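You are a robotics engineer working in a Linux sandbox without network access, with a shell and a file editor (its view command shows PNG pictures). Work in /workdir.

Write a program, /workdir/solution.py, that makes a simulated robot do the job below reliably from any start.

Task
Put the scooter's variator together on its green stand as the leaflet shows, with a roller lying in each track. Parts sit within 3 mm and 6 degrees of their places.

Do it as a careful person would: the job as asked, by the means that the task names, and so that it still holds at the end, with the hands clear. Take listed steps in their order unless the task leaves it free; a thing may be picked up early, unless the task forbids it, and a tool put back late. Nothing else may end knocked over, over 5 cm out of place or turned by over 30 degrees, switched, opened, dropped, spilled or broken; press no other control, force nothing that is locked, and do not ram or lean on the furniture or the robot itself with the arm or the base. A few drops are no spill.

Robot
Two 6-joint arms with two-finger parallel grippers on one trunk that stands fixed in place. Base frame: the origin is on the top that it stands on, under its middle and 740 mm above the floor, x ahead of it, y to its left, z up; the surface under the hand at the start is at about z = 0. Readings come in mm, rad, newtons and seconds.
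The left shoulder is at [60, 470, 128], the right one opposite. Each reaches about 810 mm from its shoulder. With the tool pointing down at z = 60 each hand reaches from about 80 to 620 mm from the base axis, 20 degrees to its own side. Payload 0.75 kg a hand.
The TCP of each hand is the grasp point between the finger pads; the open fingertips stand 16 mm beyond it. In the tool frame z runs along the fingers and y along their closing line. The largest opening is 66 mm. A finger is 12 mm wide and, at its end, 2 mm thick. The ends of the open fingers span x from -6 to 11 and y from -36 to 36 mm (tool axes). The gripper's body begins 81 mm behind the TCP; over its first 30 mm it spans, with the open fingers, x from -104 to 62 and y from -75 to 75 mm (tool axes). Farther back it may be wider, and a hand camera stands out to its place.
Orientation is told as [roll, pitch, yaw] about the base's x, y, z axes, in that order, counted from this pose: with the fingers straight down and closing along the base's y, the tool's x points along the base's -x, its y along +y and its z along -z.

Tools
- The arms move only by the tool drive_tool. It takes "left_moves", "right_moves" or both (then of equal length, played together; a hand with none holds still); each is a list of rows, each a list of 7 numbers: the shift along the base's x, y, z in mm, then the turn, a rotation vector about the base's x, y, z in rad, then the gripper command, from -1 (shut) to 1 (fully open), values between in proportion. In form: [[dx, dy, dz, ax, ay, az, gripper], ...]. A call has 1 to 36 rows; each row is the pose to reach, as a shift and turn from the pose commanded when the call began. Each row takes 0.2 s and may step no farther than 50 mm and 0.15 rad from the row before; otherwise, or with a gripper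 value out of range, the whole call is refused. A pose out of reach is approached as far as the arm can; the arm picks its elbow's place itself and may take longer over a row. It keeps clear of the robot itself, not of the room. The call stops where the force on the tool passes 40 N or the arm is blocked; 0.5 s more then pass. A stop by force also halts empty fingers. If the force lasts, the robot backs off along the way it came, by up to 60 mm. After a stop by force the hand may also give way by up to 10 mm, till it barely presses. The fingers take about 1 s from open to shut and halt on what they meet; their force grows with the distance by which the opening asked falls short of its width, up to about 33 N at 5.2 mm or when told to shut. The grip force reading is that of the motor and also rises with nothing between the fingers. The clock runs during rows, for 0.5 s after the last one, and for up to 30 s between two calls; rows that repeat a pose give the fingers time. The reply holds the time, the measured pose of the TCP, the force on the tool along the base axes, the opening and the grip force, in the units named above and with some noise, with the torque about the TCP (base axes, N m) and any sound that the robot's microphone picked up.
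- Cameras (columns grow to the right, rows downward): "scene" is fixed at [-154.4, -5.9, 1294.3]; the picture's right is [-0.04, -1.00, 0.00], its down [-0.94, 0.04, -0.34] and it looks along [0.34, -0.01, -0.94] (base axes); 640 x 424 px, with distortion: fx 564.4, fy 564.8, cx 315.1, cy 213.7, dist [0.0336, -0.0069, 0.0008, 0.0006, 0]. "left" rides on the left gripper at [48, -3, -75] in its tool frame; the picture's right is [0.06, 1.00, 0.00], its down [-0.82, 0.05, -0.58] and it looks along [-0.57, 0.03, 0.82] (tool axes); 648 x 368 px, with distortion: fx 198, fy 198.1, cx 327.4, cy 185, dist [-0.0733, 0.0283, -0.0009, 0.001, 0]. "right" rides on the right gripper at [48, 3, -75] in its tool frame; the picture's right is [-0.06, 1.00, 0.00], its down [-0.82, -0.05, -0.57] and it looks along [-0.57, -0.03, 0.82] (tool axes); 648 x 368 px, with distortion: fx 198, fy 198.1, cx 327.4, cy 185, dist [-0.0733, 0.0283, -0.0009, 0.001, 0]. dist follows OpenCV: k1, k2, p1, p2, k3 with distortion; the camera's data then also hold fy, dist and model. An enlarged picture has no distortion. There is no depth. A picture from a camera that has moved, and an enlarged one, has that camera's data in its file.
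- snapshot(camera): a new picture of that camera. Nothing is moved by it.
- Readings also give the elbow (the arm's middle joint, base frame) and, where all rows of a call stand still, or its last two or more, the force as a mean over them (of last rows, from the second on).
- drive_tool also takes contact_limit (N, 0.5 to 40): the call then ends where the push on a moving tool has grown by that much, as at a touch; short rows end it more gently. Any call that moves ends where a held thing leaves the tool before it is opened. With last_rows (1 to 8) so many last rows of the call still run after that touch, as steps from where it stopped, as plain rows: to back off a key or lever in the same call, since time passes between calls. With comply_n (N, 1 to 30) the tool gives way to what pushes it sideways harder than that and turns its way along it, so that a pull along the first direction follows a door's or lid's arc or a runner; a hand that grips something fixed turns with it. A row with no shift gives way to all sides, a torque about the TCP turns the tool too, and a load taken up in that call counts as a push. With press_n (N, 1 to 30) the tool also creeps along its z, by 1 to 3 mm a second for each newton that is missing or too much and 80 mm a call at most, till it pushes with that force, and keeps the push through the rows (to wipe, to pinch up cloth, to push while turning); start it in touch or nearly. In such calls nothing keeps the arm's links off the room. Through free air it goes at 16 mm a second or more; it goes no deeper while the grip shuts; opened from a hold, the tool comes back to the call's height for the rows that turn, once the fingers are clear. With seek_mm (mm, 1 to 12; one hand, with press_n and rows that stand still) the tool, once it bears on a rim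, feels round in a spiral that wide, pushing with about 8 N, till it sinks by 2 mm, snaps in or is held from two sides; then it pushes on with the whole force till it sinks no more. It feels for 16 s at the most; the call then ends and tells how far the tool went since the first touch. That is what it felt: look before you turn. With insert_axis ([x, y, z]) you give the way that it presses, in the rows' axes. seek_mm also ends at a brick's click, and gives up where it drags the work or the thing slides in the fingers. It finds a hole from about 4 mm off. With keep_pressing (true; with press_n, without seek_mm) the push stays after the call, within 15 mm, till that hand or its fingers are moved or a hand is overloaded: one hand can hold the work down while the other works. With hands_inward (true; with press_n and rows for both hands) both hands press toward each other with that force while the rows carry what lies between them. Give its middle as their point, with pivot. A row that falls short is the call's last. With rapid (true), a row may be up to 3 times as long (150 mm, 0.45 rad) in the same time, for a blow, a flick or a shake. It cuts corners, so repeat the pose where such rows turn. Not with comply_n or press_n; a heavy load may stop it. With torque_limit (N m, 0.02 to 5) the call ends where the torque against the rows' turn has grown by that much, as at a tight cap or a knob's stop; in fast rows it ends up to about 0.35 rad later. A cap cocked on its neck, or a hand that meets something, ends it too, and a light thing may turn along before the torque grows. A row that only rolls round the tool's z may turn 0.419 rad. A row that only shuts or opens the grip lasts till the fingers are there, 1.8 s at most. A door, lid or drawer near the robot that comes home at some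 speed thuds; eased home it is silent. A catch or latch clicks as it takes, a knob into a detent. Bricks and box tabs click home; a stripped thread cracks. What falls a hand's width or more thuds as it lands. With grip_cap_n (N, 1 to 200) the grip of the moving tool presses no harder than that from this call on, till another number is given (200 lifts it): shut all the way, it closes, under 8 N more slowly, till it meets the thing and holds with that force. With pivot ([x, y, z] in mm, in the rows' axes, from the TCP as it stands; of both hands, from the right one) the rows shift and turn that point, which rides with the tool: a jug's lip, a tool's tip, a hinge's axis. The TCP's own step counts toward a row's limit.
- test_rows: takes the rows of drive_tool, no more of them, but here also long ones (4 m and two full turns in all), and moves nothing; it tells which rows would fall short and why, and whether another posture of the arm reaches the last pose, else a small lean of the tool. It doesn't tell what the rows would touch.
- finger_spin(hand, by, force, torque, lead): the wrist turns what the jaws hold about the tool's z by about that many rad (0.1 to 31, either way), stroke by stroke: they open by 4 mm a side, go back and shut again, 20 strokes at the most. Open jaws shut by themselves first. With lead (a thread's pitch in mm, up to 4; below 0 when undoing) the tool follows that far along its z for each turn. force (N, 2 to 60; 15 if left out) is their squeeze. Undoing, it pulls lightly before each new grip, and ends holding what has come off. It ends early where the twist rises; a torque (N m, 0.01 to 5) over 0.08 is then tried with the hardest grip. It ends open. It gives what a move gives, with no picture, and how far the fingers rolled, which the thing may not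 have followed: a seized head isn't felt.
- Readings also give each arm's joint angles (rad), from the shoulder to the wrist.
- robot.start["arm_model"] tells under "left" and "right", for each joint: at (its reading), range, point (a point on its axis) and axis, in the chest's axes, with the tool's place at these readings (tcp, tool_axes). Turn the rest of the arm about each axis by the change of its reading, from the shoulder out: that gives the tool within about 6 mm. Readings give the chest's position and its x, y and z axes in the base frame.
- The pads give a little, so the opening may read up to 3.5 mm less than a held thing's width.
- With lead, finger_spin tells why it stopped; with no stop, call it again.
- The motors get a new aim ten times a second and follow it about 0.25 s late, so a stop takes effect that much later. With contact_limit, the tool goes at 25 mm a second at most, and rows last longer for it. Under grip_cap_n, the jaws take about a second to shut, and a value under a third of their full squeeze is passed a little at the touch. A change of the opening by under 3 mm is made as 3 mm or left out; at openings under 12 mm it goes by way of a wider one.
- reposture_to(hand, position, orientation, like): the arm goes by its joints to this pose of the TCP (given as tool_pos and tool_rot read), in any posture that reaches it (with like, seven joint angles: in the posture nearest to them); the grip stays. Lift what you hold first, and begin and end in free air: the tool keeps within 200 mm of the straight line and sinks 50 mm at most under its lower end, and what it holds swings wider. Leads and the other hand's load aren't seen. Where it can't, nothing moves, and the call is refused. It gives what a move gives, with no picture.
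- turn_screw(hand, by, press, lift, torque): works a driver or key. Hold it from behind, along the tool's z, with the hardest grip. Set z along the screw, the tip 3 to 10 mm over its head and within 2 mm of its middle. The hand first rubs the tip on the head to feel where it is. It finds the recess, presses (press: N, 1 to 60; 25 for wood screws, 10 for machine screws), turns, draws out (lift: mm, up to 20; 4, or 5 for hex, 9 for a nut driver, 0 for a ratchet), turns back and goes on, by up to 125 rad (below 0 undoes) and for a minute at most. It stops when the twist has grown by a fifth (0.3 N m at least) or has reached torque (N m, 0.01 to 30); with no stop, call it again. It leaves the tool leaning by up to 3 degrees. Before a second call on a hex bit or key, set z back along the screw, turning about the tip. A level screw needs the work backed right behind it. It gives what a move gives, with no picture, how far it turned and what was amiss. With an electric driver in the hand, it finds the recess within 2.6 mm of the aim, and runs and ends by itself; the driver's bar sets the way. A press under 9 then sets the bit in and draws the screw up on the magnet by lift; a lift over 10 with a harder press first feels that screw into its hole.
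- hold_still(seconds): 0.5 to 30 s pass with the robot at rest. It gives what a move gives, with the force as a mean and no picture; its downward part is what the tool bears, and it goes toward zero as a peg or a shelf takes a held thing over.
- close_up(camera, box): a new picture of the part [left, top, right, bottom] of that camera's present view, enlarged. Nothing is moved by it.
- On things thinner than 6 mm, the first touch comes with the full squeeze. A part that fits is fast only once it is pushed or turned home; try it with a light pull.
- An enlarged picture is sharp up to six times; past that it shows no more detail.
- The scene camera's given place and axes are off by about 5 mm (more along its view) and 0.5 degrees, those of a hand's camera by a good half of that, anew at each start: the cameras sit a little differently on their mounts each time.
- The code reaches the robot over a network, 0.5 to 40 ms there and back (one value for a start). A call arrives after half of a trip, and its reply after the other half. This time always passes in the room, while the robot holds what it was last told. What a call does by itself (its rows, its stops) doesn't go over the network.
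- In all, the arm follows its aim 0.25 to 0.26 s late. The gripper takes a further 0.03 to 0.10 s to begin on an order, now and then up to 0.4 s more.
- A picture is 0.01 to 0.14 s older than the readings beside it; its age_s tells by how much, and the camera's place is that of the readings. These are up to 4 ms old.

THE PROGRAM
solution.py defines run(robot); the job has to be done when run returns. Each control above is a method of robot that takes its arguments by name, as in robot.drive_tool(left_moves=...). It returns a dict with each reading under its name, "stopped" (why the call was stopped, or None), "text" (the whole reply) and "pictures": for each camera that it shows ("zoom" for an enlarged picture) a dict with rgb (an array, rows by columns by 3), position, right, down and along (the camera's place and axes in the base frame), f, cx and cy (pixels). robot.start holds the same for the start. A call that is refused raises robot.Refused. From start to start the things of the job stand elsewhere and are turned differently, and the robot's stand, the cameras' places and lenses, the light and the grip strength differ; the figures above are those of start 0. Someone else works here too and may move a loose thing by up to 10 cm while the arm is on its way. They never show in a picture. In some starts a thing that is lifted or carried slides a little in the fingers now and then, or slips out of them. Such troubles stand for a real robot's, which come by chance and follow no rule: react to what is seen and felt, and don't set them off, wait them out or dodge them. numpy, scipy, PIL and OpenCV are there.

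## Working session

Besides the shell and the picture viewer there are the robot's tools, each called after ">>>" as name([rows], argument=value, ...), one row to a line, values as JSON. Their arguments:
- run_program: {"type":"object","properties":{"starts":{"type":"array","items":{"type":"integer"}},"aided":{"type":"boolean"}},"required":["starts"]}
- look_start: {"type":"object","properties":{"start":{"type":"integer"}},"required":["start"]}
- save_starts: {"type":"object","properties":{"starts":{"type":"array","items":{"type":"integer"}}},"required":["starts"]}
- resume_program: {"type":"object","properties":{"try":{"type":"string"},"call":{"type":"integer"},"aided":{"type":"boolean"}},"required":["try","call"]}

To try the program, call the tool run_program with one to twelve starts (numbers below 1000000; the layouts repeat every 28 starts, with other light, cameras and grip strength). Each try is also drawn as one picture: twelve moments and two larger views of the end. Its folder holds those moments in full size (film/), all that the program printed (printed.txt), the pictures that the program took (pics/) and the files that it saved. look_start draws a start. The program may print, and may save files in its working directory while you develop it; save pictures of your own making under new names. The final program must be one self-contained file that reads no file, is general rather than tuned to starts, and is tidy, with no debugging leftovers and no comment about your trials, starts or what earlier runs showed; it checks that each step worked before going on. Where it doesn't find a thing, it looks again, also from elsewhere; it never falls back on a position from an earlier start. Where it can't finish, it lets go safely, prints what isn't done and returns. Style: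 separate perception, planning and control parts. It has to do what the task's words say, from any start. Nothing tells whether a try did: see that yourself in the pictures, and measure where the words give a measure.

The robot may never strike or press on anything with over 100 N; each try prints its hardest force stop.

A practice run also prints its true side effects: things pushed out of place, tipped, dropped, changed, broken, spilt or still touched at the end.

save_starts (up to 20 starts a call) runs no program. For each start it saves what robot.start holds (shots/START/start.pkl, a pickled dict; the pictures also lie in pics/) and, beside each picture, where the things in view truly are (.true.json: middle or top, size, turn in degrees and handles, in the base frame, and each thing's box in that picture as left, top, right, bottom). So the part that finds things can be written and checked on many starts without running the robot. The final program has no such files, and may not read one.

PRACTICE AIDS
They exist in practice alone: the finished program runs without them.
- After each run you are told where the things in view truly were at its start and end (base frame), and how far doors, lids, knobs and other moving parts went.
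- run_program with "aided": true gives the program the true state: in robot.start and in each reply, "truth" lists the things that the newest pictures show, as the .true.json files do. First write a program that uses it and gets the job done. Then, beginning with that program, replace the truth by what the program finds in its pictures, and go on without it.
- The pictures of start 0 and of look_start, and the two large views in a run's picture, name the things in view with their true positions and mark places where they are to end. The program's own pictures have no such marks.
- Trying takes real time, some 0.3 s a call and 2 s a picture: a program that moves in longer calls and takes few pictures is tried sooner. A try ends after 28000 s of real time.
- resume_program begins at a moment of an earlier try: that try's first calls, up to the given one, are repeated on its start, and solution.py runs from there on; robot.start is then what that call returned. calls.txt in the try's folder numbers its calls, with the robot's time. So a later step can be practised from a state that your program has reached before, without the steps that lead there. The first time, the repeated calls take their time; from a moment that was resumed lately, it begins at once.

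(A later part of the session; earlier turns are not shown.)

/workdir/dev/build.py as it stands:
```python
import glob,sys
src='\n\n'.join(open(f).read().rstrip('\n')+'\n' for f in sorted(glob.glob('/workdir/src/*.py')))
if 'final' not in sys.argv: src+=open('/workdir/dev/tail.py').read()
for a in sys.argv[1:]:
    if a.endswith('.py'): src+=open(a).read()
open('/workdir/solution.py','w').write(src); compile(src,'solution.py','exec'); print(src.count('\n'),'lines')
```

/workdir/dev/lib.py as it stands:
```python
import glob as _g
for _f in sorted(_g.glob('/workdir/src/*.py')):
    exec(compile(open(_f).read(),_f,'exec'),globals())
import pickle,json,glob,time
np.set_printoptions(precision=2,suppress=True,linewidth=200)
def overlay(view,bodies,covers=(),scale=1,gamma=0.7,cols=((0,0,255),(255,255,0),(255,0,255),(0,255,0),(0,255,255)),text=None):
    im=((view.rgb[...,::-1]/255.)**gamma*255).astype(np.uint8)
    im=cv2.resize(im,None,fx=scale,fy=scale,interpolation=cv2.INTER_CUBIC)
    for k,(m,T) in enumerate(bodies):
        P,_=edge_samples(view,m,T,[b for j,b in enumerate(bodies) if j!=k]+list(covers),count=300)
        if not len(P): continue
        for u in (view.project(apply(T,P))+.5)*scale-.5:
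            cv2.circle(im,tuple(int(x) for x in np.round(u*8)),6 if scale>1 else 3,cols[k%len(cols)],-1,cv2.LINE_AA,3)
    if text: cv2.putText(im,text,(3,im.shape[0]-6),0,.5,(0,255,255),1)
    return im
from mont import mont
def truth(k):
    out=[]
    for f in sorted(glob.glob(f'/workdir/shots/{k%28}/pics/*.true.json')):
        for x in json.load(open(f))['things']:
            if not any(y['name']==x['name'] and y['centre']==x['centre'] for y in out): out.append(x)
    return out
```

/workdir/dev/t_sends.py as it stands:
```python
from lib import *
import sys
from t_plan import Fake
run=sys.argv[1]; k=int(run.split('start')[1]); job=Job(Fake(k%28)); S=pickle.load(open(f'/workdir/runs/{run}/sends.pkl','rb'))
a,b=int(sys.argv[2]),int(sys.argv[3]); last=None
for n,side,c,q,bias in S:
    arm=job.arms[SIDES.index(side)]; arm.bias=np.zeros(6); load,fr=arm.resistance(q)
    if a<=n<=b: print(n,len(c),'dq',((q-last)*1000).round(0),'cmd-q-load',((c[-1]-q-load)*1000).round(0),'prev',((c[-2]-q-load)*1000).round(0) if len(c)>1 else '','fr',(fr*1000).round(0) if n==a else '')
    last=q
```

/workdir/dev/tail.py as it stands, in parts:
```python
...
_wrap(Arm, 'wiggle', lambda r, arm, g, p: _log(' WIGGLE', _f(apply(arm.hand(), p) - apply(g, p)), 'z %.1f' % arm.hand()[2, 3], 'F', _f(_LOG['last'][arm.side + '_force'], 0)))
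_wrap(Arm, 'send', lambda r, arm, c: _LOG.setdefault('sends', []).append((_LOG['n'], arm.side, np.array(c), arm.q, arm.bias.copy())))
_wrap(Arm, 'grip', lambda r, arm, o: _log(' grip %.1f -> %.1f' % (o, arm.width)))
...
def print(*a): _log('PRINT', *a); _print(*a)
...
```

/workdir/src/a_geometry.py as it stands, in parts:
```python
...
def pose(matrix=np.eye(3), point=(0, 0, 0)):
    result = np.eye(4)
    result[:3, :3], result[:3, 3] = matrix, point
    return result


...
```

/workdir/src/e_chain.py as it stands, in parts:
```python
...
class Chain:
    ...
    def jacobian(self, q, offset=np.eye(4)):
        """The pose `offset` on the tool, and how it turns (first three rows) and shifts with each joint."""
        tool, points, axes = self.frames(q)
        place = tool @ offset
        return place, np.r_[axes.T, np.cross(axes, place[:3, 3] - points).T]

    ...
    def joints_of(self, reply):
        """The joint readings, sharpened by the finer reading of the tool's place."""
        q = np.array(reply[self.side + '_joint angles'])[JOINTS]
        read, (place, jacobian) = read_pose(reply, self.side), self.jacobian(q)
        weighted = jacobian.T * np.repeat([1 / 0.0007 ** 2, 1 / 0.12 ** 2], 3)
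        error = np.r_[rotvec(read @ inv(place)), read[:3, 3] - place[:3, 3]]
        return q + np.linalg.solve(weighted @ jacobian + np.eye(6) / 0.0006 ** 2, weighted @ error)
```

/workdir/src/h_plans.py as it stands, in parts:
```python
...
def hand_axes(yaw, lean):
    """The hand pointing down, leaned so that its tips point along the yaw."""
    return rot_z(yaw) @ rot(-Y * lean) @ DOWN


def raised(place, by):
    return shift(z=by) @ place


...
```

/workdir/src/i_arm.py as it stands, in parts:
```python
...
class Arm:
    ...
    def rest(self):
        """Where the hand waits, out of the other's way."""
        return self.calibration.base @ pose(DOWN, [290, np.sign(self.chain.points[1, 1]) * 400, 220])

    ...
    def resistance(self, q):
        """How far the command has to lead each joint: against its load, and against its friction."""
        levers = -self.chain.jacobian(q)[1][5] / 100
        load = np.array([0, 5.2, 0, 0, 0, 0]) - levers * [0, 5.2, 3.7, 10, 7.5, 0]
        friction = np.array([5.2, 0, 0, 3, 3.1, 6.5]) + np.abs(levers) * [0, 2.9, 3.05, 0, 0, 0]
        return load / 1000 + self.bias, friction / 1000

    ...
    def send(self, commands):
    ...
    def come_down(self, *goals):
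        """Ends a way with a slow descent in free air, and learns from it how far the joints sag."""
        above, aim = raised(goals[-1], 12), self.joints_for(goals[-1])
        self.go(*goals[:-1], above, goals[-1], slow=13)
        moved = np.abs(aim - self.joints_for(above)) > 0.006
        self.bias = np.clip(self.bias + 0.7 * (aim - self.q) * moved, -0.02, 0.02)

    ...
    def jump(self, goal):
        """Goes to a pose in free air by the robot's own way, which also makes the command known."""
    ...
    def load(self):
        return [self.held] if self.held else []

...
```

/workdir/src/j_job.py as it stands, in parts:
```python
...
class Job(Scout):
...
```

```bash
cd /workdir && python - <<'E'
import pickle,numpy as np,glob
np.set_printoptions(precision=1,suppress=True,linewidth=250)
o=pickle.load(open(sorted(glob.glob('runs/*/exp.pkl'))[-1],'rb'))
for k,v in o.items():
    c=np.array([a for a,b in v])*1000; q=np.array([b for a,b in v])*1000
    print(k)
    js=[0,1,2] if k=='big' else [3,4,5]
    if k in('stair','big'): print(' c ',' '.join('%.0f'%x for x in c[:,js[0]]))
    for j in js: print(' j%d'%(j+1),' '.join('%.0f'%x for x in (q[:,j] if k in('stair','big') else (q-c)[:,j])))
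E
```

```text
repeat
 j4 -0 -1 0 -0 -0 1 0 2
 j5 2 -1 1 2 8 8 4 7
 j6 -0 0 2 -3 -0 2 6 -1
still
 j4 2 2 2 2
 j5 7 7 7 7
 j6 -1 -1 -2 -2
stair
 c  0 1 2 3 4 5 6 7 8 9 10 11 12 13 14 15 16 17 18 19 20 21 22 23 24 25 26 25 24 23 22 21 20 19 18 17 16 15 14 13 12 11 10 9 8 7 6 5 4 3 2 1 0 -1 -2 -3 -4 -5 -6 -7
 j4 2 2 2 3 3 4 4 7 7 7 7 7 7 9 13 14 14 14 18 18 18 18 18 18 23 23 23 23 23 23 21 20 20 20 18 17 17 14 14 11 11 11 11 11 11 7 7 7 5 5 5 5 4 2 0 -0 -0 -1 -2 -2
 j5 7 7 7 8 7 6 6 11 11 11 13 14 14 10 15 15 15 16 23 23 23 23 23 21 27 27 27 27 27 27 28 28 27 28 28 27 28 18 17 17 17 17 19 18 18 9 8 8 7 7 7 7 6 4 3 2 2 -1 -1 -4
 j6 -1 -2 -2 -2 -2 -2 -2 -0 -0 2 4 4 4 11 11 11 11 11 15 15 15 15 15 17 22 22 22 22 22 22 23 23 23 23 23 21 20 20 20 17 17 16 16 16 16 14 13 13 11 9 9 7 -0 -0 0 0 0 -7 -7 -7
dither
 j4 0 -2 -0 -1 -1 -1 -3 -2
 j5 -0 1 3 0 5 0 1 5
 j6 -5 -0 -4 -1 -1 -1 -1 -2
dither2
 j4 0 -1 -2 -1 -1 0 -0 -0
 j5 3 3 2 -1 5 -1 2 2
 j6 -0 -3 -2 -2 -1 -1 0 0
big
 c  0 2 4 6 8 10 12 14 16 18 20 22 24 26 28 30 32 34 36 38 40 38 36 34 32 30 28 26 24 22 20 18 16 14 12 10 8 6 4 2 0 -2 -4 -6 -8 -10 -12 -14 -16 -18 -20 -22
 j1 -0 -0 0 -0 4 6 7 8 12 14 15 16 18 19 20 23 23 26 30 31 33 33 33 34 34 34 32 31 29 28 25 21 19 18 18 15 14 11 10 8 5 3 -0 -0 -4 -5 -8 -11 -11 -12 -14 -17
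 j2 -4 -3 -3 -4 -4 -2 -0 7 7 7 7 7 8 9 12 12 19 19 20 24 24 24 26 26 25 26 26 25 25 25 25 24 24 22 21 19 19 14 14 10 8 7 5 4 1 -0 -2 -8 -8 -9 -9 -11
 j3 2 1 2 3 6 6 7 7 8 14 20 21 29 28 29 30 30 30 30 31 36 38 37 37 39 37 37 36 32 30 30 28 28 25 25 21 14 14 13 8 8 4 2 -0 -2 -4 -4 -5 -7 -7 -12 -14
```

```bash
cd /workdir && sed -i "s/arm.q, arm.bias.copy()))/arm.q, arm.bias.copy(), np.r_[_LOG['last'][arm.side + '_moment'], _LOG['last'][arm.side + '_force']]))/" dev/tail.py && sed -i 's/for n,side,c,q,bias in S/for n,side,c,q,bias,*w in S/' dev/t_sends.py && cat > /tmp/exp1.py <<'E'


def run(robot):
    job = Job(robot); arm = job.arms[0]; job.arms[1].jump(job.arms[1].rest())
    goal = pose(hand_axes(1.0, 0), [325, -130, 140]); arm.jump(raised(goal, 30)); arm.come_down(goal)
    out = {}; q0 = arm.q.copy(); load, fr = arm.resistance(q0); W = np.r_[0, 0, 0, 1, 1, 1.]
    def rec(name, c):
        arm.send(c); r = robot.hold_still(seconds=1.0); w = np.r_[r['right_moment'], np.array(r['right_force'])]
        J = arm.chain.jacobian(arm.q)[1] * np.r_[1, 1, 1, .001, .001, .001][:, None]
        out.setdefault(name, []).append((np.array(c[-1]) - load - q0, arm.q - q0, J.T @ w, arm.chain.joints_of(r) - q0))
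    for k in list(range(0, 20)) + list(range(20, -4, -1)):
        rec('stair', [q0 + load + np.eye(6)[4] * 0.001 * k])
    for k in range(20):
        rec('rand', [q0 + load + np.random.randn(6) * [.01, .02, .02, .01, .01, .01]] * 2)
    _p.dump(out, open('exp.pkl', 'wb'))
E
python dev/build.py /tmp/exp1.py
```

```text
1762 lines
```

>>> run_program(starts=[5])

```text
start 5: the program crashed; ended at 5 s after 3 calls; force stops 0; side effects: none; picture: runs/017_start5/film.png
truly, at the start (base frame, mm): pulley boss middle [207.0, -38.0, 28.0], turned -35.0 degrees; roller weight middle [207.0, -202.0, 18.0], turned 140.0 degrees; roller weight middle [253.0, 37.0, 18.0], turned 136.0 degrees; roller weight middle [355.0, 130.0, 18.0], turned 115.0 degrees; roller weight middle [155.0, -92.0, 9.0], turned -153.0 degrees; roller weight middle [164.0, 17.0, 9.0], turned -146.0 degrees; roller weight middle [173.0, 138.0, 7.0], turned -103.0 degrees; slide piece middle [429.0, -212.0, 17.0], turned 47.0 degrees; slide piece middle [405.0, 96.0, 17.0], turned -104.0 degrees; slide piece middle [358.0, 32.0, 17.0], turned 1.0 degrees; ramp plate middle [310.0, -345.0, 23.0], turned -90.0 degrees; thrust collar middle [420.0, -294.0, 13.0], turned 96.0 degrees; variator pulley middle [325.0, -130.0, 47.0], turned -90.0 degrees; variator job board middle [340.0, -130.0, 15.0], turned -90.0 degrees; leaflet middle [621.0, -134.0, 133.0], turned -87.0 degrees
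truly, at the end (base frame, mm): pulley boss middle [207.0, -38.0, 28.0], turned -35.0 degrees; roller weight middle [207.0, -202.0, 18.0], turned 140.0 degrees; roller weight middle [253.0, 37.0, 18.0], turned 136.0 degrees; roller weight middle [355.0, 130.0, 18.0], turned 115.0 degrees; roller weight middle [155.0, -92.0, 9.0], turned -153.0 degrees; roller weight middle [164.0, 17.0, 9.0], turned -146.0 degrees; roller weight middle [173.0, 138.0, 7.0], turned -103.0 degrees; slide piece middle [429.0, -212.0, 17.0], turned 47.0 degrees; slide piece middle [405.0, 96.0, 17.0], turned -104.0 degrees; slide piece middle [358.0, 32.0, 17.0], turned 1.0 degrees; ramp plate middle [310.0, -345.0, 23.0], turned -90.0 degrees; thrust collar middle [420.0, -294.0, 13.0], turned 96.0 degrees; variator pulley middle [325.0, -130.0, 47.0], turned -90.0 degrees; variator job board middle [340.0, -130.0, 15.0], turned -90.0 degrees; leaflet middle [621.0, -134.0, 133.0], turned -87.0 degrees
Traceback (most recent call last):
  File "solution.py", line 1752, in run
    goal = pose(hand_axes(1.0, 0), [325, -130, 140]); arm.jump(raised(goal, 30)); arm.come_down(goal)
                                                                                  ~~~~~~~~~~~~~^^^^^^
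  File "solution.py", line 1698, in g
    r = f(*a, **k); after(r, *a, **k); return r
  File "solution.py", line 1256, in come_down
    self.go(*goals[:-1], above, goals[-1], slow=13)
    ~~~~~~~^^^^^^^^^^^^^^^^^^^^^^^^^^^^^^^^^^^^^^^^
  File "solution.py", line 1248, in go
    self.follow(self.path_through(goals, slow))
    ~~~~~~~~~~~^^^^^^^^^^^^^^^^^^^^^^^^^^^^^^^^
  File "solution.py", line 1214, in follow
    self.send(commands + [commands[-1], last + load])
    ~~~~~~~~~^^^^^^^^^^^^^^^^^^^^^^^^^^^^^^^^^^^^^^^^
  File "solution.py", line 1698, in g
    r = f(*a, **k); after(r, *a, **k); return r
                    ~~~~~^^^^^^^^^^^^
  File "solution.py", line 1739, in <lambda>
    _wrap(Arm, 'send', lambda r, arm, c: _LOG.setdefault('sends', []).append((_LOG['n'], arm.side, np.array(c), arm.q, arm.bias.copy(), np.r_[_LOG['last'][arm.side + '_moment'], _LOG['last'][arm.side + '_force']])))
                                                                                                                                              ~~~~^^^^^^^^
KeyError: 'last'
```

```bash
cd /workdir && python - <<'E'
import pickle,numpy as np,glob
np.set_printoptions(precision=1,suppress=True,linewidth=250)
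o=pickle.load(open(sorted(glob.glob('runs/*/exp.pkl'))[-1],'rb'))
c,q,t,q2=[np.array([x[i] for x in o['stair']]) for i in range(4)]
print(' c ',' '.join('%.0f'%x for x in c[:,4]*1000))
for j in range(6): print(' q%d'%(j+1),' '.join('%.0f'%x for x in q2[:,j]*1000)) if j>2 else 0; print(' t%d'%(j+1),' '.join('%.0f'%x for x in t[:,j]*100))
c,q,t,q2=[np.array([x[i] for x in o['rand']]) for i in range(4)]
for j in range(6):
    e=(c-q2)[:,j]; p=np.polyfit(e,t[:,j],1); print(j+1,'K',p[0].round(1),'off',p[1].round(2),'res',(t[:,j]-np.polyval(p,e)).std().round(3),'e std',(e.std()*1000).round(1),'creep',((q2-q)[:,j].std()*1000).round(2))
E
```

```text
Traceback (most recent call last):
  File "<stdin>", line 4, in <module>
IndexError: tuple index out of range
```

```bash
cd /workdir && sed -i 's/^def run(robot)/def _run(robot)/' /tmp/exp1.py && python dev/build.py /tmp/exp1.py
```

```text
1762 lines
```

>>> run_program(starts=[5])

```text
start 5: the program ran to its end; ended at 151 s after 131 calls; force stops 0; side effects: none; picture: runs/018_start5/film.png
truly, at the start (base frame, mm): pulley boss middle [207.0, -38.0, 28.0], turned -35.0 degrees; roller weight middle [207.0, -202.0, 18.0], turned 140.0 degrees; roller weight middle [253.0, 37.0, 18.0], turned 136.0 degrees; roller weight middle [355.0, 130.0, 18.0], turned 115.0 degrees; roller weight middle [155.0, -92.0, 9.0], turned -153.0 degrees; roller weight middle [164.0, 17.0, 9.0], turned -146.0 degrees; roller weight middle [173.0, 138.0, 7.0], turned -103.0 degrees; slide piece middle [429.0, -212.0, 17.0], turned 47.0 degrees; slide piece middle [405.0, 96.0, 17.0], turned -104.0 degrees; slide piece middle [358.0, 32.0, 17.0], turned 1.0 degrees; ramp plate middle [310.0, -345.0, 23.0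], turned -90.0 degrees; thrust collar middle [420.0, -294.0, 13.0], turned 96.0 degrees; variator pulley middle [325.0, -130.0, 47.0], turned -90.0 degrees; variator job board middle [340.0, -130.0, 15.0], turned -90.0 degrees; leaflet middle [621.0, -134.0, 133.0], turned -87.0 degrees
truly, at the end (base frame, mm): pulley boss middle [207.0, -38.0, 28.0], turned -35.0 degrees; roller weight middle [207.0, -202.0, 18.0], turned 140.0 degrees; roller weight middle [253.0, 37.0, 18.0], turned 136.0 degrees; roller weight middle [355.0, 130.0, 18.0], turned 115.0 degrees; roller weight middle [155.0, -92.0, 9.0], turned -153.0 degrees; roller weight middle [164.0, 17.0, 9.0], turned -146.0 degrees; roller weight middle [173.0, 138.0, 7.0], turned -103.0 degrees; slide piece middle [429.0, -212.0, 17.0], turned 47.0 degrees; slide piece middle [405.0, 96.0, 17.0], turned -104.0 degrees; slide piece middle [358.0, 32.0, 17.0], turned 1.0 degrees; ramp plate middle [310.0, -345.0, 23.0], turned -90.0 degrees; thrust collar middle [420.0, -294.0, 13.0], turned 96.0 degrees; variator pulley middle [325.0, -130.0, 47.0], turned -90.0 degrees; variator job board middle [340.0, -130.0, 15.0], turned -90.0 degrees; leaflet middle [621.0, -134.0, 133.0], turned -87.0 degrees
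```

```bash
cd /workdir && python - <<'E'
import pickle,numpy as np,glob
np.set_printoptions(precision=1,suppress=True,linewidth=250)
o=pickle.load(open(sorted(glob.glob('runs/*/exp.pkl'))[-1],'rb'))
c,q,t,q2=[np.array([x[i] for x in o['stair']]) for i in range(4)]
print(' c ',' '.join('%.0f'%x for x in c[:,4]*1000))
for j in range(6): print(' q%d'%(j+1),' '.join('%.0f'%x for x in q2[:,j]*1000)) if j>2 else 0; print(' t%d'%(j+1),' '.join('%.0f'%x for x in t[:,j]*100))
c,q,t,q2=[np.array([x[i] for x in o['rand']]) for i in range(4)]
for j in range(6):
    e=(c-q2)[:,j]; p=np.polyfit(e,t[:,j],1); print(j+1,'K',p[0].round(1),'off',p[1].round(2),'res',(t[:,j]-np.polyval(p,e)).std().round(3),'e std',(e.std()*1000).round(1),'creep',((q2-q)[:,j].std()*1000).round(2))
E
```

```text
 c  0 1 2 3 4 5 6 7 8 9 10 11 12 13 14 15 16 17 18 19 20 19 18 17 16 15 14 13 12 11 10 9 8 7 6 5 4 3 2 1 0 -1 -2 -3
 t1 -31 16 -40 -5 -1 17 12 -21 -5 -0 13 -5 -39 -18 47 -21 -22 -40 13 19 -5 -8 0 17 -11 32 -2 38 -18 -21 25 11 -4 12 -27 6 -11 44 -46 -3 25 -5 -8 -43
 t2 1 -14 -5 -60 -9 27 -11 77 -24 53 55 -10 -54 20 -75 55 14 5 11 -23 -38 71 10 103 -27 69 -25 -21 2 77 -0 -15 -75 -18 39 -14 7 4 -1 -1 49 37 39 25
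 t3 -11 -13 4 -170 -112 -89 -98 159 11 71 74 -35 -210 -111 -164 127 82 -22 -12 -55 -184 63 11 167 -52 114 -59 -51 -26 178 -74 -81 -101 15 45 13 -18 17 28 13 112 104 253 63
 q4 0 0 0 0 -0 0 -0 -1 -1 -1 -2 -2 -2 -2 -2 -0 -0 -0 -0 0 -1 -1 -1 -1 -1 -1 -1 -1 -1 -1 2 1 2 2 2 1 -0 -0 -0 -1 -1 -1 -2 -0
 t4 -10 12 -12 0 -5 11 5 -6 5 5 13 -2 -12 -7 24 -4 -6 -12 10 14 1 -1 0 12 -4 19 1 22 -6 -7 10 2 -7 8 -19 3 -1 26 -15 -1 16 1 -0 -17
 q5 -1 -1 -1 -1 -0 -0 -0 12 12 10 10 10 10 10 9 19 19 18 19 17 17 17 18 19 19 19 19 19 19 20 9 9 6 6 6 6 7 6 6 6 6 6 7 -2
 t5 -12 -4 2 -96 -78 -79 -67 71 27 30 32 -18 -126 -85 -81 63 55 -21 -18 -21 -111 3 -5 67 -22 52 -24 -23 -18 97 -45 -47 -30 16 6 8 -13 18 30 14 60 57 162 28
 q6 -0 -0 -0 -0 -0 0 -0 0 0 0 0 0 0 0 0 0 0 0 0 -0 -0 -0 -0 -0 -0 -0 -0 -0 -0 -0 -0 -0 -0 -0 -0 -1 -0 -0 -0 -0 -0 -0 -0 -0
 t6 1 5 1 1 -5 2 1 0 1 1 3 -1 1 -4 1 2 -0 1 -1 3 4 2 1 3 1 3 -1 1 -0 3 9 5 2 6 4 5 -3 2 2 -1 -0 -4 -2 -3
1 K -46.7 off -0.05 res 0.264 e std 4.9 creep 0.55
2 K -31.2 off 0.19 res 0.947 e std 10.1 creep 1.07
3 K -137.4 off 0.04 res 1.91 e std 8.4 creep 1.76
4 K -20.4 off 0.01 res 0.161 e std 2.0 creep 1.14
5 K -112.0 off -0.46 res 1.305 e std 4.4 creep 0.77
6 K -13.7 off -0.01 res 0.046 e std 3.6 creep 0.49
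```

```bash
cd /workdir && ls && wc -l src/*.py && ls dev runs | head -100
```

```text
dev
pics
runs
shots
solution.py
src
start0
    8 src/0_head.py
  150 src/a_geometry.py
  138 src/b_shapes.py
  189 src/c_vision.py
  198 src/d_finders.py
   79 src/e_chain.py
   67 src/f_calibration.py
   62 src/g_terrain.py
  212 src/h_plans.py
  246 src/i_arm.py
  302 src/j_job.py
 1651 total
dev:
__pycache__
basic.py
build.py
calfit.py
draw.py
dynfit.py
geo.py
kin.py
lg.sh
lib.py
mont.py
pfit.py
pmodel.py
replay.py
t_close.py
t_col.py
t_dbg.py
t_dbg2.py
t_leaf.py
t_odd.py
t_plan.py
t_rec.py
t_rerec.py
t_sends.py
t_spots.py
t_top.py
tail.py

runs:
003_start0
004_start0
005_start0
006_start0
007_start1
007_start2
007_start5
008_start1
008_start2
008_start3
009_start0
009_start2
009_start3
010_start2
011_start0
011_start27
012_start0
012_start10
012_start14
012_start18
012_start21
012_start27
013_start0
013_start3
014_start0
014_start3
014_start4
015_start0
015_start3
015_start4
015_start5
016_start5
017_start5
018_start5
```

```bash
cd /workdir && cat src/i_arm.py
```

```text
# ----------------------------------------------------------------------------------------------
# Control: one arm with soft, sticking joints, its fingers and its camera
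# ----------------------------------------------------------------------------------------------

FULL_OPENING = 66.


class Trouble(Exception):
    """A step did not work out."""


class Arm:
    """Moves the hand (origin midway between the fingertips) to true poses in the pulley's frame."""

    def __init__(self, robot, side, calibration):
        self.robot, self.side, self.calibration = robot, side, calibration
        self.chain = calibration.chains[side]
        self.hand_in_camera = inv(calibration.mounts[side]) @ shift(5, 0, 13)
        self.lens = View(robot.start['pictures'][side])
        self.opening, self.bias, self.in_step, self.finger_score = FULL_OPENING, np.zeros(6), False, 0.5
        self.held = self.grasp = None
        self.note(robot.start)
        self.command = self.q + self.resistance(self.q)[0]

    def note(self, reply):
        self.q, self.width = self.chain.joints_of(reply), reply[self.side + '_width']

    def camera(self, q=None):
        return self.calibration.camera(self.side, self.q if q is None else q)

    def hand(self, q=None):
        return self.camera(q) @ self.hand_in_camera

    def shoulder(self):
        return apply(self.calibration.base, self.chain.points[1])

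    def hub(self):
        """A point in free air from which the hand gets everywhere."""
        return apply(self.calibration.base, [260, np.sign(self.chain.points[1, 1]) * 130, 150])

    def rest(self):
        """Where the hand waits, out of the other's way."""
        return self.calibration.base @ pose(DOWN, [290, np.sign(self.chain.points[1, 1]) * 400, 220])

    def joints_for(self, hand, near=None):
        """The joint readings at which the hand truly has this pose; None if it is out of reach."""
        offsets = self.calibration.offsets[self.side]
        tool = inv(self.calibration.base) @ hand @ inv(self.calibration.mounts[self.side] @ self.hand_in_camera)
        q = self.chain.upright_posture(tool) if near is None else self.chain.solve(tool, near + offsets)
        return None if q is None else q - offsets

    def resistance(self, q):
        """How far the command has to lead each joint: against its load, and against its friction."""
        levers = -self.chain.jacobian(q)[1][5] / 100
        load = np.array([0, 5.2, 0, 0, 0, 0]) - levers * [0, 5.2, 3.7, 10, 7.5, 0]
        friction = np.array([5.2, 0, 0, 3, 3.1, 6.5]) + np.abs(levers) * [0, 2.9, 3.05, 0, 0, 0]
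        return load / 1000 + self.bias, friction / 1000

    def rows_for(self, commands):
        """Rows for drive_tool through these joint commands, none too long, each with its command."""
        rows, last = [], self.command
        for command in commands:
            step = pose_step(inv(self.chain.forward(last)) @ self.chain.forward(command))
            count = int(1 + max(np.linalg.norm(step[:3]) / 0.145, np.linalg.norm(step[3:]) / 48))
            rows += [last + (command - last) * k / count for k in range(1, count + 1)]
            last = command
        return rows

    def moves_to(self, commands):
        origin, grip = self.chain.forward(self.command), float(np.clip(2 * self.opening / FULL_OPENING - 1, -1, 1))
        return {self.side + '_moves': [[*(tool[:3, 3] - origin[:3, 3]).tolist(), *rotvec(tool @ inv(origin)).tolist(), grip]
                                       for tool in map(self.chain.forward, commands)]}

    def send(self, commands):
        rows = self.rows_for(commands)
        for first in range(0, len(rows), 36):
            reply = self.robot.drive_tool(**self.moves_to(rows[first:first + 36]))
            self.note(reply)
            self.command = rows[first:first + 36][-1]
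            if reply['stopped']:
                self.command, self.in_step = self.q + self.resistance(self.q)[0], False
                raise Trouble(f"the {self.side} arm was stopped: {reply['stopped']}")

    def follow(self, path):
        """Runs through these joint readings, one a row, and leaves each joint at rest in its play."""
        commands, last, lead = [], self.q, np.zeros(6)
        for q in path:
            load, friction = self.resistance(q)
            if np.abs(q - last).max() > 1e-6:
                lead = np.clip((q - last) / 0.0005, -1, 1) * (np.abs(q - last) > 0.0002)
            commands.append(q + load + lead * friction)
            last = q
        self.send(commands + [commands[-1], last + load])

    def line(self, start, goal, slow=0.):
        """Joint readings along a straight line between two sets of them; the last `slow` mm go slowly."""
        a, b = self.hand(start)[:3, 3], self.hand(goal)[:3, 3]
        length = max(np.linalg.norm(b - a), 1e-6)
        turn = 4 * max(np.linalg.norm(rotvec(inv(self.hand(q)) @ self.hand(q + (goal - start) / 4)))
                       for q in (start, (start + goal) / 2))
        share = max(1 - slow / length, 0)
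        fast, gentle = int(np.ceil(share * max(length / 38, turn / 0.125))), int(np.ceil(min(slow, length) / 3))
        path = []
        for t in np.r_[np.linspace(0, share, fast + 1)[1:], np.linspace(share, 1, gentle + 1)[1:]]:
            between = start + (goal - start) * t
            q = self.joints_for(pose(self.hand(between)[:3, :3], a + (b - a) * t), between)
            path.append(between if q is None or np.abs(q - between).max() > 0.7 else q)
        return path

    def path_through(self, goals, slow=0.):
        path = [self.q]
        for k, goal in enumerate(goals, 1):
            q = self.joints_for(goal)
            if q is None:
                raise Trouble(f"a pose is out of the {self.side} arm's reach")
            path += self.line(path[-1], q, slow if k == len(goals) else 0) + [q] * (k < len(goals))
        return path[1:]

    def accepts(self, *goals):
        """Whether the robot will let the hand pass through these poses."""
        path = self.path_through(goals)[::-1]
        reply = self.robot.test_rows(**self.moves_to(path[::len(path) // 36 + 1][::-1]))
        return not any('fall short' in key for key in reply)

    def go(self, *goals, slow=0.):
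        """Moves along straight lines through these poses."""
        self.follow(self.path_through(goals, slow))
        if np.linalg.norm(self.hand()[:3, 3] - goals[-1][:3, 3]) > 20:
            self.in_step = False
            raise Trouble(f'the {self.side} hand did not get where it should')

    def come_down(self, *goals):
        """Ends a way with a slow descent in free air, and learns from it how far the joints sag."""
        above, aim = raised(goals[-1], 12), self.joints_for(goals[-1])
        self.go(*goals[:-1], above, goals[-1], slow=13)
        moved = np.abs(aim - self.joints_for(above)) > 0.006
        self.bias = np.clip(self.bias + 0.7 * (aim - self.q) * moved, -0.02, 0.02)

    def miss(self, goal, point, q=None):
        """How far a point that rides with the hand is from plumb over its place, and the turn lacking (mm at 30 mm)."""
        hand = self.hand(q)
        return np.r_[(apply(goal, point) - apply(hand, point))[:2], 30 * rotvec(goal @ inv(hand))[2]]

    def wrist_step(self, point, change):
        """The change of the wrist's joints, which stick least, that makes up for such a miss."""
        slopes = np.array([-self.miss(self.hand(), point, self.q + 1e-4 * e) / 1e-4 for e in np.eye(6)[3:]])
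        return np.r_[0, 0, 0, np.linalg.solve(slopes @ slopes.T + 20 * np.eye(3), slopes @ change)]

    def trim(self, goal, point):
        q = self.q + self.wrist_step(point, self.miss(goal, point))
        (load, friction), way = self.resistance(q), np.sign(q - self.q)
        self.send([q + load - way * (friction + 0.012)] * 2 + [q + load + way * friction] * 4 + [q + load])
        self.bias[3:] += 0.5 * np.clip(q - self.q, -0.004, 0.004)[3:]

    def align(self, goal, point, tolerance):
        """Brings a point that rides with the hand plumb over its place."""
        for _ in range(4):
            tilt, miss = angle_between(self.hand()[:3, 2], goal[:3, 2]), self.miss(goal, point)
            if np.linalg.norm(miss[:2]) > 2.5 or tilt > 0.025:
                self.come_down(goal)
            elif np.linalg.norm(miss) > tolerance:
                self.trim(goal, point)

    def height_over(self, goal, point):
        return (apply(self.hand(), point) - apply(goal, point))[2]

    def lower(self, goal, point=(0, 0, 0)):
        """Takes a point that rides with the hand slowly to its place, without turning; tells how high it stayed."""
        self.go(shift(*(apply(goal, point) - apply(self.hand(), point))) @ self.hand(), slow=100)
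        return self.height_over(goal, point)

    def wiggle(self, goal, point):
        """Sways and twists the pressing hand a little, so that a part slides off the edge that it stands on."""
        aim, miss = self.command, self.miss(goal, point)
        sways = [[2.5 * np.cos(angle), 2.5 * np.sin(angle), np.sin(angle / 2)] for angle in np.arange(16) * np.pi / 4]
        self.send([aim + self.wrist_step(point, 0.5 * miss + sway) for sway in sways] + [aim] * 2)
        return self.height_over(goal, point)

    def lift(self, by):
        """Raises the hand by this much, or as nearly as the arm reaches."""
        goals = (raised(self.hand(), share * by) for share in (1, 0.7, 0.4))
        goal = next((goal for goal in goals if self.joints_for(goal) is not None), None)
        if goal is not None:
            self.go(goal)

    def jump(self, goal):
        """Goes to a pose in free air by the robot's own way, which also makes the command known."""
        q = self.joints_for(goal)
        if q is None:
            raise Trouble(f"a pose is out of the {self.side} arm's reach")
        q = q + self.resistance(q)[0]
        tool = self.chain.forward(q)
        angles = Rotation.from_matrix(tool[:3, :3] @ DOWN).as_euler('xyz')
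        reply = self.robot.reposture_to(hand=self.side, position=tool[:3, 3].tolist(),
                                        orientation=angles.tolist(), like=np.insert(q, 2, 0).tolist())
        self.note(reply)
        self.command, self.in_step = q, True

    def back_off(self):
        """Gets the hand up into free air and the command known again."""
        if self.hand()[2, 3] < 125:
            self.lift(35)
        if not self.in_step:
            self.jump(self.hand())

    def load(self):
        return [self.held] if self.held else []

    def let_go(self, spare):
        """Opens the fingers by this much; gives the part where it is left."""
        part, self.held = Part(self.held.kind, self.hand() @ self.held.pose), None
        self.grip(self.grasp.width + spare)
        return part

    def grip(self, opening):
        self.opening = opening
        self.send([self.command])

    def look(self, point=None, radius=None):
        """An enlarged picture that shows `radius` mm round a point, or else the whole view."""
        camera, size = self.camera(), self.lens.size
        if point is None:
            picture = self.robot.snapshot(camera=self.side)['pictures'][self.side]
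        else:
            seen = apply(inv(camera), point)
            half = size / size[1] * np.clip(radius * self.lens.f[1] / max(seen[2], 1), size[1] / 12, size[1] / 2)
            middle = np.clip(self.lens.project(seen), half, size - half)
            box = np.round(np.r_[middle - half, middle + half]).astype(int).tolist()
            picture = self.robot.close_up(camera=self.side, box=box)['pictures']['zoom']
        view = View(picture)
        view.pose, view.covers = camera, [(finger_mesh(self.width), self.hand_in_camera)]
        return view

    def measure_fingers(self):
        if self.finger_score < 0.9:
            fit = find_fingers(self.look(self.hand()[:3, 3], 33), self.hand_in_camera, self.width)
            if fit.score > self.finger_score:
                self.hand_in_camera, self.finger_score = fit.pose, fit.score

    def look_at_held(self):
        kind, place = self.held
        view = self.look(apply(self.hand(), place[:3, 3]), RADII[kind] + 6)
        place = find_held(view, kind, self.hand(), place) if self.width > 5 else None
        if place is None:
            raise Trouble(f'a {kind} is not in the hand as it should be')
        self.held = Part(kind, place)
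```

```bash
cd /workdir && cat src/j_job.py
```

```text
# ----------------------------------------------------------------------------------------------
# Control: getting about and looking
# ----------------------------------------------------------------------------------------------

# Looks at the pulley: distance, yaw, slant.
SIGHTS = {'right': ((220, 70, 30), (200, 150, 10), (200, -60, 10)), 'left': ((330, -70, 40), (360, -92, 52))}
# Looks over the work top: arm, target in the robot's frame, distance, yaw, slant.
OUTLOOKS = ([(0, (280, y, 0), 340, 90, slant) for y, slant in ((-30, 15), (-200, 5), (-370, 0))]
            + [(1, (280, y, 0), 340, -90, slant) for y, slant in ((130, 5), (290, 0))])
FURTHER_OUTLOOKS = [(int(y > 0), (x, y, 0), 280, yaw, slant) for y in (-320, -180, -40, 100, 240, 380)
                    for x, yaw, slant in ((430, 0, 25), (130, -110 * np.sign(y), 20))]


class Scout:
    """Moves the arms clear of all things, and keeps the scene up to date with what their cameras show."""

    def __init__(self, robot):
        self.robot, self.calibration, self.scene = robot, Calibration(robot.start), Scene()
        self.arms = [Arm(robot, side, self.calibration) for side in SIDES]
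        self.busy, self.letdowns = None, []

    def terrain(self, without=None):
        return Terrain(self.calibration.base, self.scene, without)

    def way(self, arm, goal, opening=0.):
        way = route(arm, self.terrain(), goal, max(opening, arm.width))
        if way is None:
            raise Trouble(f'there is no free way for the {arm.side} hand')
        return way

    def use(self, arm):
        """Gets the other arm out of the way."""
        other = self.busy
        if other not in (None, arm) and np.linalg.norm((other.hand() - other.rest())[:3, 3]) > 30:
            other.go(*self.way(other, other.rest(), other.opening))
        self.busy = arm

    def travel(self, arm, goal):
        """Takes the open hand to a pose in free air; tells whether it got there."""
        if arm.joints_for(goal) is None:
            return False
        self.use(arm)
        try:
            way = self.way(arm, goal, FULL_OPENING if arm.hand()[2, 3] > 95 else 0)
            if not arm.accepts(*way):
                return False
            arm.go(*way)
            if arm.opening < FULL_OPENING:
                arm.grip(FULL_OPENING)
        except Trouble:
            arm.back_off()
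            return False
        return True

    def get_bearings(self):
        """Finds the pulley and the fingers, and from those how the arms truly stand; then the parts."""
        right, left = self.arms
        left.jump(left.rest())
        for target in ([300, -130, 0], [260, -20, 0], [340, -230, 0], [280, 80, 0]):
            right.jump(vantage(right, target, 360, 0, 5))
            overview, joints = right.look(), right.q
            stand = find_stand(overview)
            view = right.look(stand + 40 * Z, 100)
            if self.take_sighting(right, view, find_pulley(view, pose(point=stand), np.radians(np.arange(0, 360, 10)))):
                break
        else:
            raise Trouble('the pulley was not found')
        for arm in self.arms:
            for sight in SIGHTS[arm.side]:
                if self.travel(arm, vantage(arm, 50 * Z, *sight)):
                    view = arm.look(45 * Z, 70)
                    self.take_sighting(arm, view, find_pulley(view, np.eye(4)))
                    arm.measure_fingers()
            if arm is right:
                overview.pose = right.camera(joints)
                self.scene.leaflet = find_leaflet(overview)
            self.survey([outlook for outlook in OUTLOOKS if self.arms[outlook[0]] is arm])

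    def take_sighting(self, arm, view, fit):
        if is_pulley(fit):
            self.calibration.add(arm.side, arm.q, inv(fit.pose) @ view.pose)
        return is_pulley(fit)

    def follow_pulley(self, arm):
        """Notes where the pulley, which may have been shifted, stands now as seen from the hand."""
        pulley, middle = self.scene.pulley, 60 * Z
        view = arm.look(apply(pulley, middle), 55)
        others = self.scene.bodies()[1:] + [(MESHES[part.kind], arm.hand() @ part.pose) for part in arm.load()]
        fit = match(view, PULLEY, pulley, spread_of(1, 2), 0, others, middle)
        if fit.score < 0.65:
            wider = match(view, PULLEY, pulley, spread_of([1, 1, 5], 8), 15, others, middle,
                          reaches=(14, 10, 8, 6, 5, 4, 3, 3, 3))
            fit = max(fit, wider, key=lambda fit: fit.score)
        if not is_pulley(fit):
            self.pulley_lost = True
            raise Trouble('the pulley is not where it was')
        self.scene.pulley = levelled(fit.pose, middle)

    def doubts(self, point):
        """How often a part was expected here in vain or gave trouble."""
        return sum(np.linalg.norm((point - other)[:2]) < 15 for other in self.letdowns)

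    def is_news(self, point):
        """Whether a part could lie here that is not known yet."""
        x, y, _ = apply(inv(self.calibration.base), point)
        known = any(np.linalg.norm((point - part.pose[:3, 3])[:2]) < RADII[part.kind] + 6 for part in self.scene.parts())
        return (x > -20 and abs(y) < 480 and np.hypot(x, y) > 50 and not known and self.doubts(point) < 4
                and not self.scene.on_leaflet(point) and not (self.scene.on_stand(point) and not self.letdowns))

    def scan(self, arm, target, radius):
        """Takes a closer look at each spot that may be a missing part."""
        scene = self.scene
        if scene.leaflet is None:
            scene.leaflet = find_leaflet(arm.look())
        wide = arm.look(target, radius)
        for kind in NEEDED:
            spots = [spot for spot in find_spots(wide, kind, target, 280) if self.is_news(spot)]
            for spot in spots[:NEEDED[kind] + 3]:
                kinds = [k for k in dict.fromkeys((kind, 'boss')) if k in scene.missing()]
                if kinds and self.is_news(spot):
                    view = arm.look(spot, RADII[kind] + 30)
                    part = next(filter(None, (recognise(view, k, spot, scene) for k in kinds)), None)
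                    if part and self.is_news(part.pose[:3, 3]):
                        scene.loose.append(part)

    def survey(self, outlooks):
        """Looks for missing parts from one outlook after the other until none is missing."""
        for index, target, distance, yaw, slant in outlooks:
            arm, target = self.arms[index], apply(self.calibration.base, target)
            if self.scene.missing() and self.travel(arm, vantage(arm, target, distance, yaw, slant, 7)):
                self.scan(arm, target, 0.46 * distance)

    def search(self):
        """Looks for what is missing, first round the place where something last went wrong."""
        outlooks = OUTLOOKS + FURTHER_OUTLOOKS
        if self.letdowns:
            target = apply(inv(self.calibration.base), self.letdowns[-1]) * [1, 1, 0]
            index = int(target[1] > 0)
            yaw = np.degrees(heading(target - self.arms[index].chain.points[1]))
            outlooks = [(index, target, 290, yaw + turn, 20) for turn in (0, 60)] + outlooks
        self.survey(outlooks)

    def check_seat(self, arm, index):
        """Looks whether a seat is properly filled, and notes it."""
        seat = self.scene.seat(index)
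        self.scene.seated.discard(index)
        view = arm.look(seat.pose[:3, 3], RADII[seat.kind] + 10)
        if find_seated(view, seat, self.scene.bodies()) is not None:
            self.scene.seated.add(index)
        return index in self.scene.seated


# ----------------------------------------------------------------------------------------------
# Control: the job, step by step
# ----------------------------------------------------------------------------------------------

# In the pulley the fingertips stay above this height and open by this much, clear of its bush, stops and ribs.
RELEASES = {'boss': (55.7, 4), 'roller': (59.3, 2.4), 'slide': (59.3, 3.5), 'plate': (66, 5), 'collar': (74, 5)}


class Job(Scout):
    def choose_plan(self, part, seat):
        """The best plan that the robot accepts, and the way to its start."""
        planner = Planner(self.arms, self.terrain(part), part)
        for _, plan in zip(range(25), planner.plans(seat)):
            self.use(plan.arm)
            way = route(plan.arm, self.terrain(), raised(plan.grasp.hand, HOVER + 12), plan.grasp.opening + 8)
            if way and plan.arm.accepts(*way, plan.grasp.hand):
                return plan, way
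        self.scene.forget(part)
        self.letdowns.append(part.pose[:3, 3])
        raise Trouble(f'there is no way to take a {part.kind}')

    def reach_for(self, part, seat):
        """Brings a hand over a part and looks at it from there; gives the part as seen and the plan for it."""
        looker = None
        for _ in range(6):
            plan, way = self.choose_plan(part, seat)
            arm, hover, middle = plan.arm, raised(plan.grasp.hand, HOVER), part.pose[:3, 3]
            offset = pose_step(inv(arm.hand()) @ hover)
            if arm is looker and np.linalg.norm(offset[:3]) < 0.3 and np.linalg.norm(offset[3:]) < 12:
                return part, plan
            arm.opening = plan.grasp.opening + 8
            arm.come_down(*way[:-1], hover)
            self.scene.forget(part)
            seen = recognise(arm.look(middle, RADII[part.kind] + 12), part.kind, middle, self.scene, part.pose)
            if seen is None:
                self.letdowns.append(middle)
                raise Trouble(f'a {part.kind} is not where it was')
            part, looker = seen, arm
            self.scene.loose.append(part)
        raise Trouble(f'a {part.kind} looks different each time')

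    def pick(self, arm, part, grasp):
        arm.opening, tips = grasp.opening, np.zeros(3)
        arm.align(raised(grasp.hand, HOVER), tips, 1.)
        if arm.lower(grasp.hand) > 3.5:
            raise Trouble(f'the fingers do not get round a {part.kind}')
        if np.linalg.norm(arm.miss(grasp.hand, tips)[:2]) > 1.5:
            arm.trim(grasp.hand, tips)
        arm.grip(0)
        if not -4.5 < arm.width - grasp.width < 2.5:
            arm.grip(grasp.opening)
            raise Trouble(f'the fingers missed a {part.kind}')
        self.scene.forget(part)
        arm.held, arm.grasp = Part(part.kind, inv(grasp.hand) @ part.pose), grasp
        arm.lift(HOVER + 10)

    def carry(self, arm, hover):
        arm.come_down(*self.way(arm, raised(hover, 12))[:-1], hover)

    def put_down(self, arm, release, spot):
        self.carry(arm, raised(release, 10))
        arm.look_at_held()
        arm.lower(raised(resting(*arm.held, arm.hand()[:3, :3], spot), -0.5))
        self.scene.loose.append(arm.let_go(7))
        arm.lift(HOVER + 15)

    def insert(self, arm, release, index):
        kind, _, entry = SEATS[index]
        lowest_tips, spare = RELEASES[kind]
        hover = raised(release, entry + 7)
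        self.carry(arm, hover)
        for _ in range(4):
            arm.look_at_held()
            self.follow_pulley(arm)
            release = min(seatings(self.scene.seat(index), arm.held.pose),
                          key=lambda hand: np.linalg.norm(rotvec(inv(hand) @ hover)))
            nose = arm.held.pose[:3, 3] + 19 * Z * (kind == 'boss')
            arm.align(raised(release, entry + 4), nose, 0.45)
            end = max(lowest_tips - release[2, 3], -0.5)
            stages = [raised(release, height) for height in ([entry - 6, end] if entry - 9 > end else [end])]
            if all(arm.lower(stage, nose) < 1.8 or arm.wiggle(stage, nose) < 1.8 for stage in stages):
                break
            arm.go(hover, slow=100)
        else:
            raise Trouble(f'the {kind} does not go in')
        arm.let_go(spare)
        arm.go(raised(arm.hand(), 16), raised(arm.hand(), 40))
        self.follow_pulley(arm)
        if not self.check_seat(arm, index):
            self.letdowns.append(self.scene.seat(index).pose[:3, 3])
            raise Trouble(f'the {kind} is not seen in its seat')

    def recover(self):
        """Gets the busy hand empty and into free air."""
        arm = self.busy
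        if arm.held and arm.width < 5:
            self.letdowns.append(arm.hand()[:3, 3])
            arm.held = None
        arm.back_off()
        if arm.held:
            planner = Planner(self.arms, self.terrain(), Part(arm.held.kind, arm.hand() @ arm.held.pose))
            spots = planner.free_spots(arm, True) + planner.free_spots(arm, False)
            end = planner.set_down(arm, arm.held.pose, arm.grasp.lean, arm.grasp.opening, spots)
            if end is None:
                raise Trouble(f'there is no place to set the {arm.held.kind} down')
            self.carry(arm, raised(end[0], 10))
            arm.lower(end[0])
            self.scene.loose.append(arm.let_go(7))
            arm.lift(HOVER + 15)

    def advance(self, index):
        """Seats a part, or else turns one or brings it nearer."""
        seat = self.scene.seat(index)
        self.search()
        candidates = [part for part in self.scene.loose if part.kind == seat.kind]
        if not candidates:
            raise Trouble(f'no {seat.kind} was found')
        part = min(candidates, key=lambda part: 100 * self.doubts(part.pose[:3, 3])
                   + np.linalg.norm((part.pose[:3, 3] - self.arms[0].shoulder())[:2]))
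        part, plan = self.reach_for(part, seat)
        self.pick(plan.arm, part, plan.grasp)
        if plan.spot is None:
            self.insert(plan.arm, plan.release, index)
        else:
            self.put_down(plan.arm, plan.release, plan.spot)

    def fill(self, index):
        setbacks = 0
        for _ in range(14):
            try:
                self.advance(index)
            except Trouble as trouble:
                print('Setback:', trouble)
                setbacks += 1
                self.recover()
            if index in self.scene.seated or setbacks > 4:
                break
        if index not in self.scene.seated:
            raise Trouble(f'a {SEATS[index].kind} could not be seated')


def run(robot):
    job = Job(robot)
    try:
        job.get_bearings()
        for index in range(len(SEATS)):
            job.fill(index)
    except Trouble as trouble:
        print('Not done:', trouble)
    job.use(None)
```

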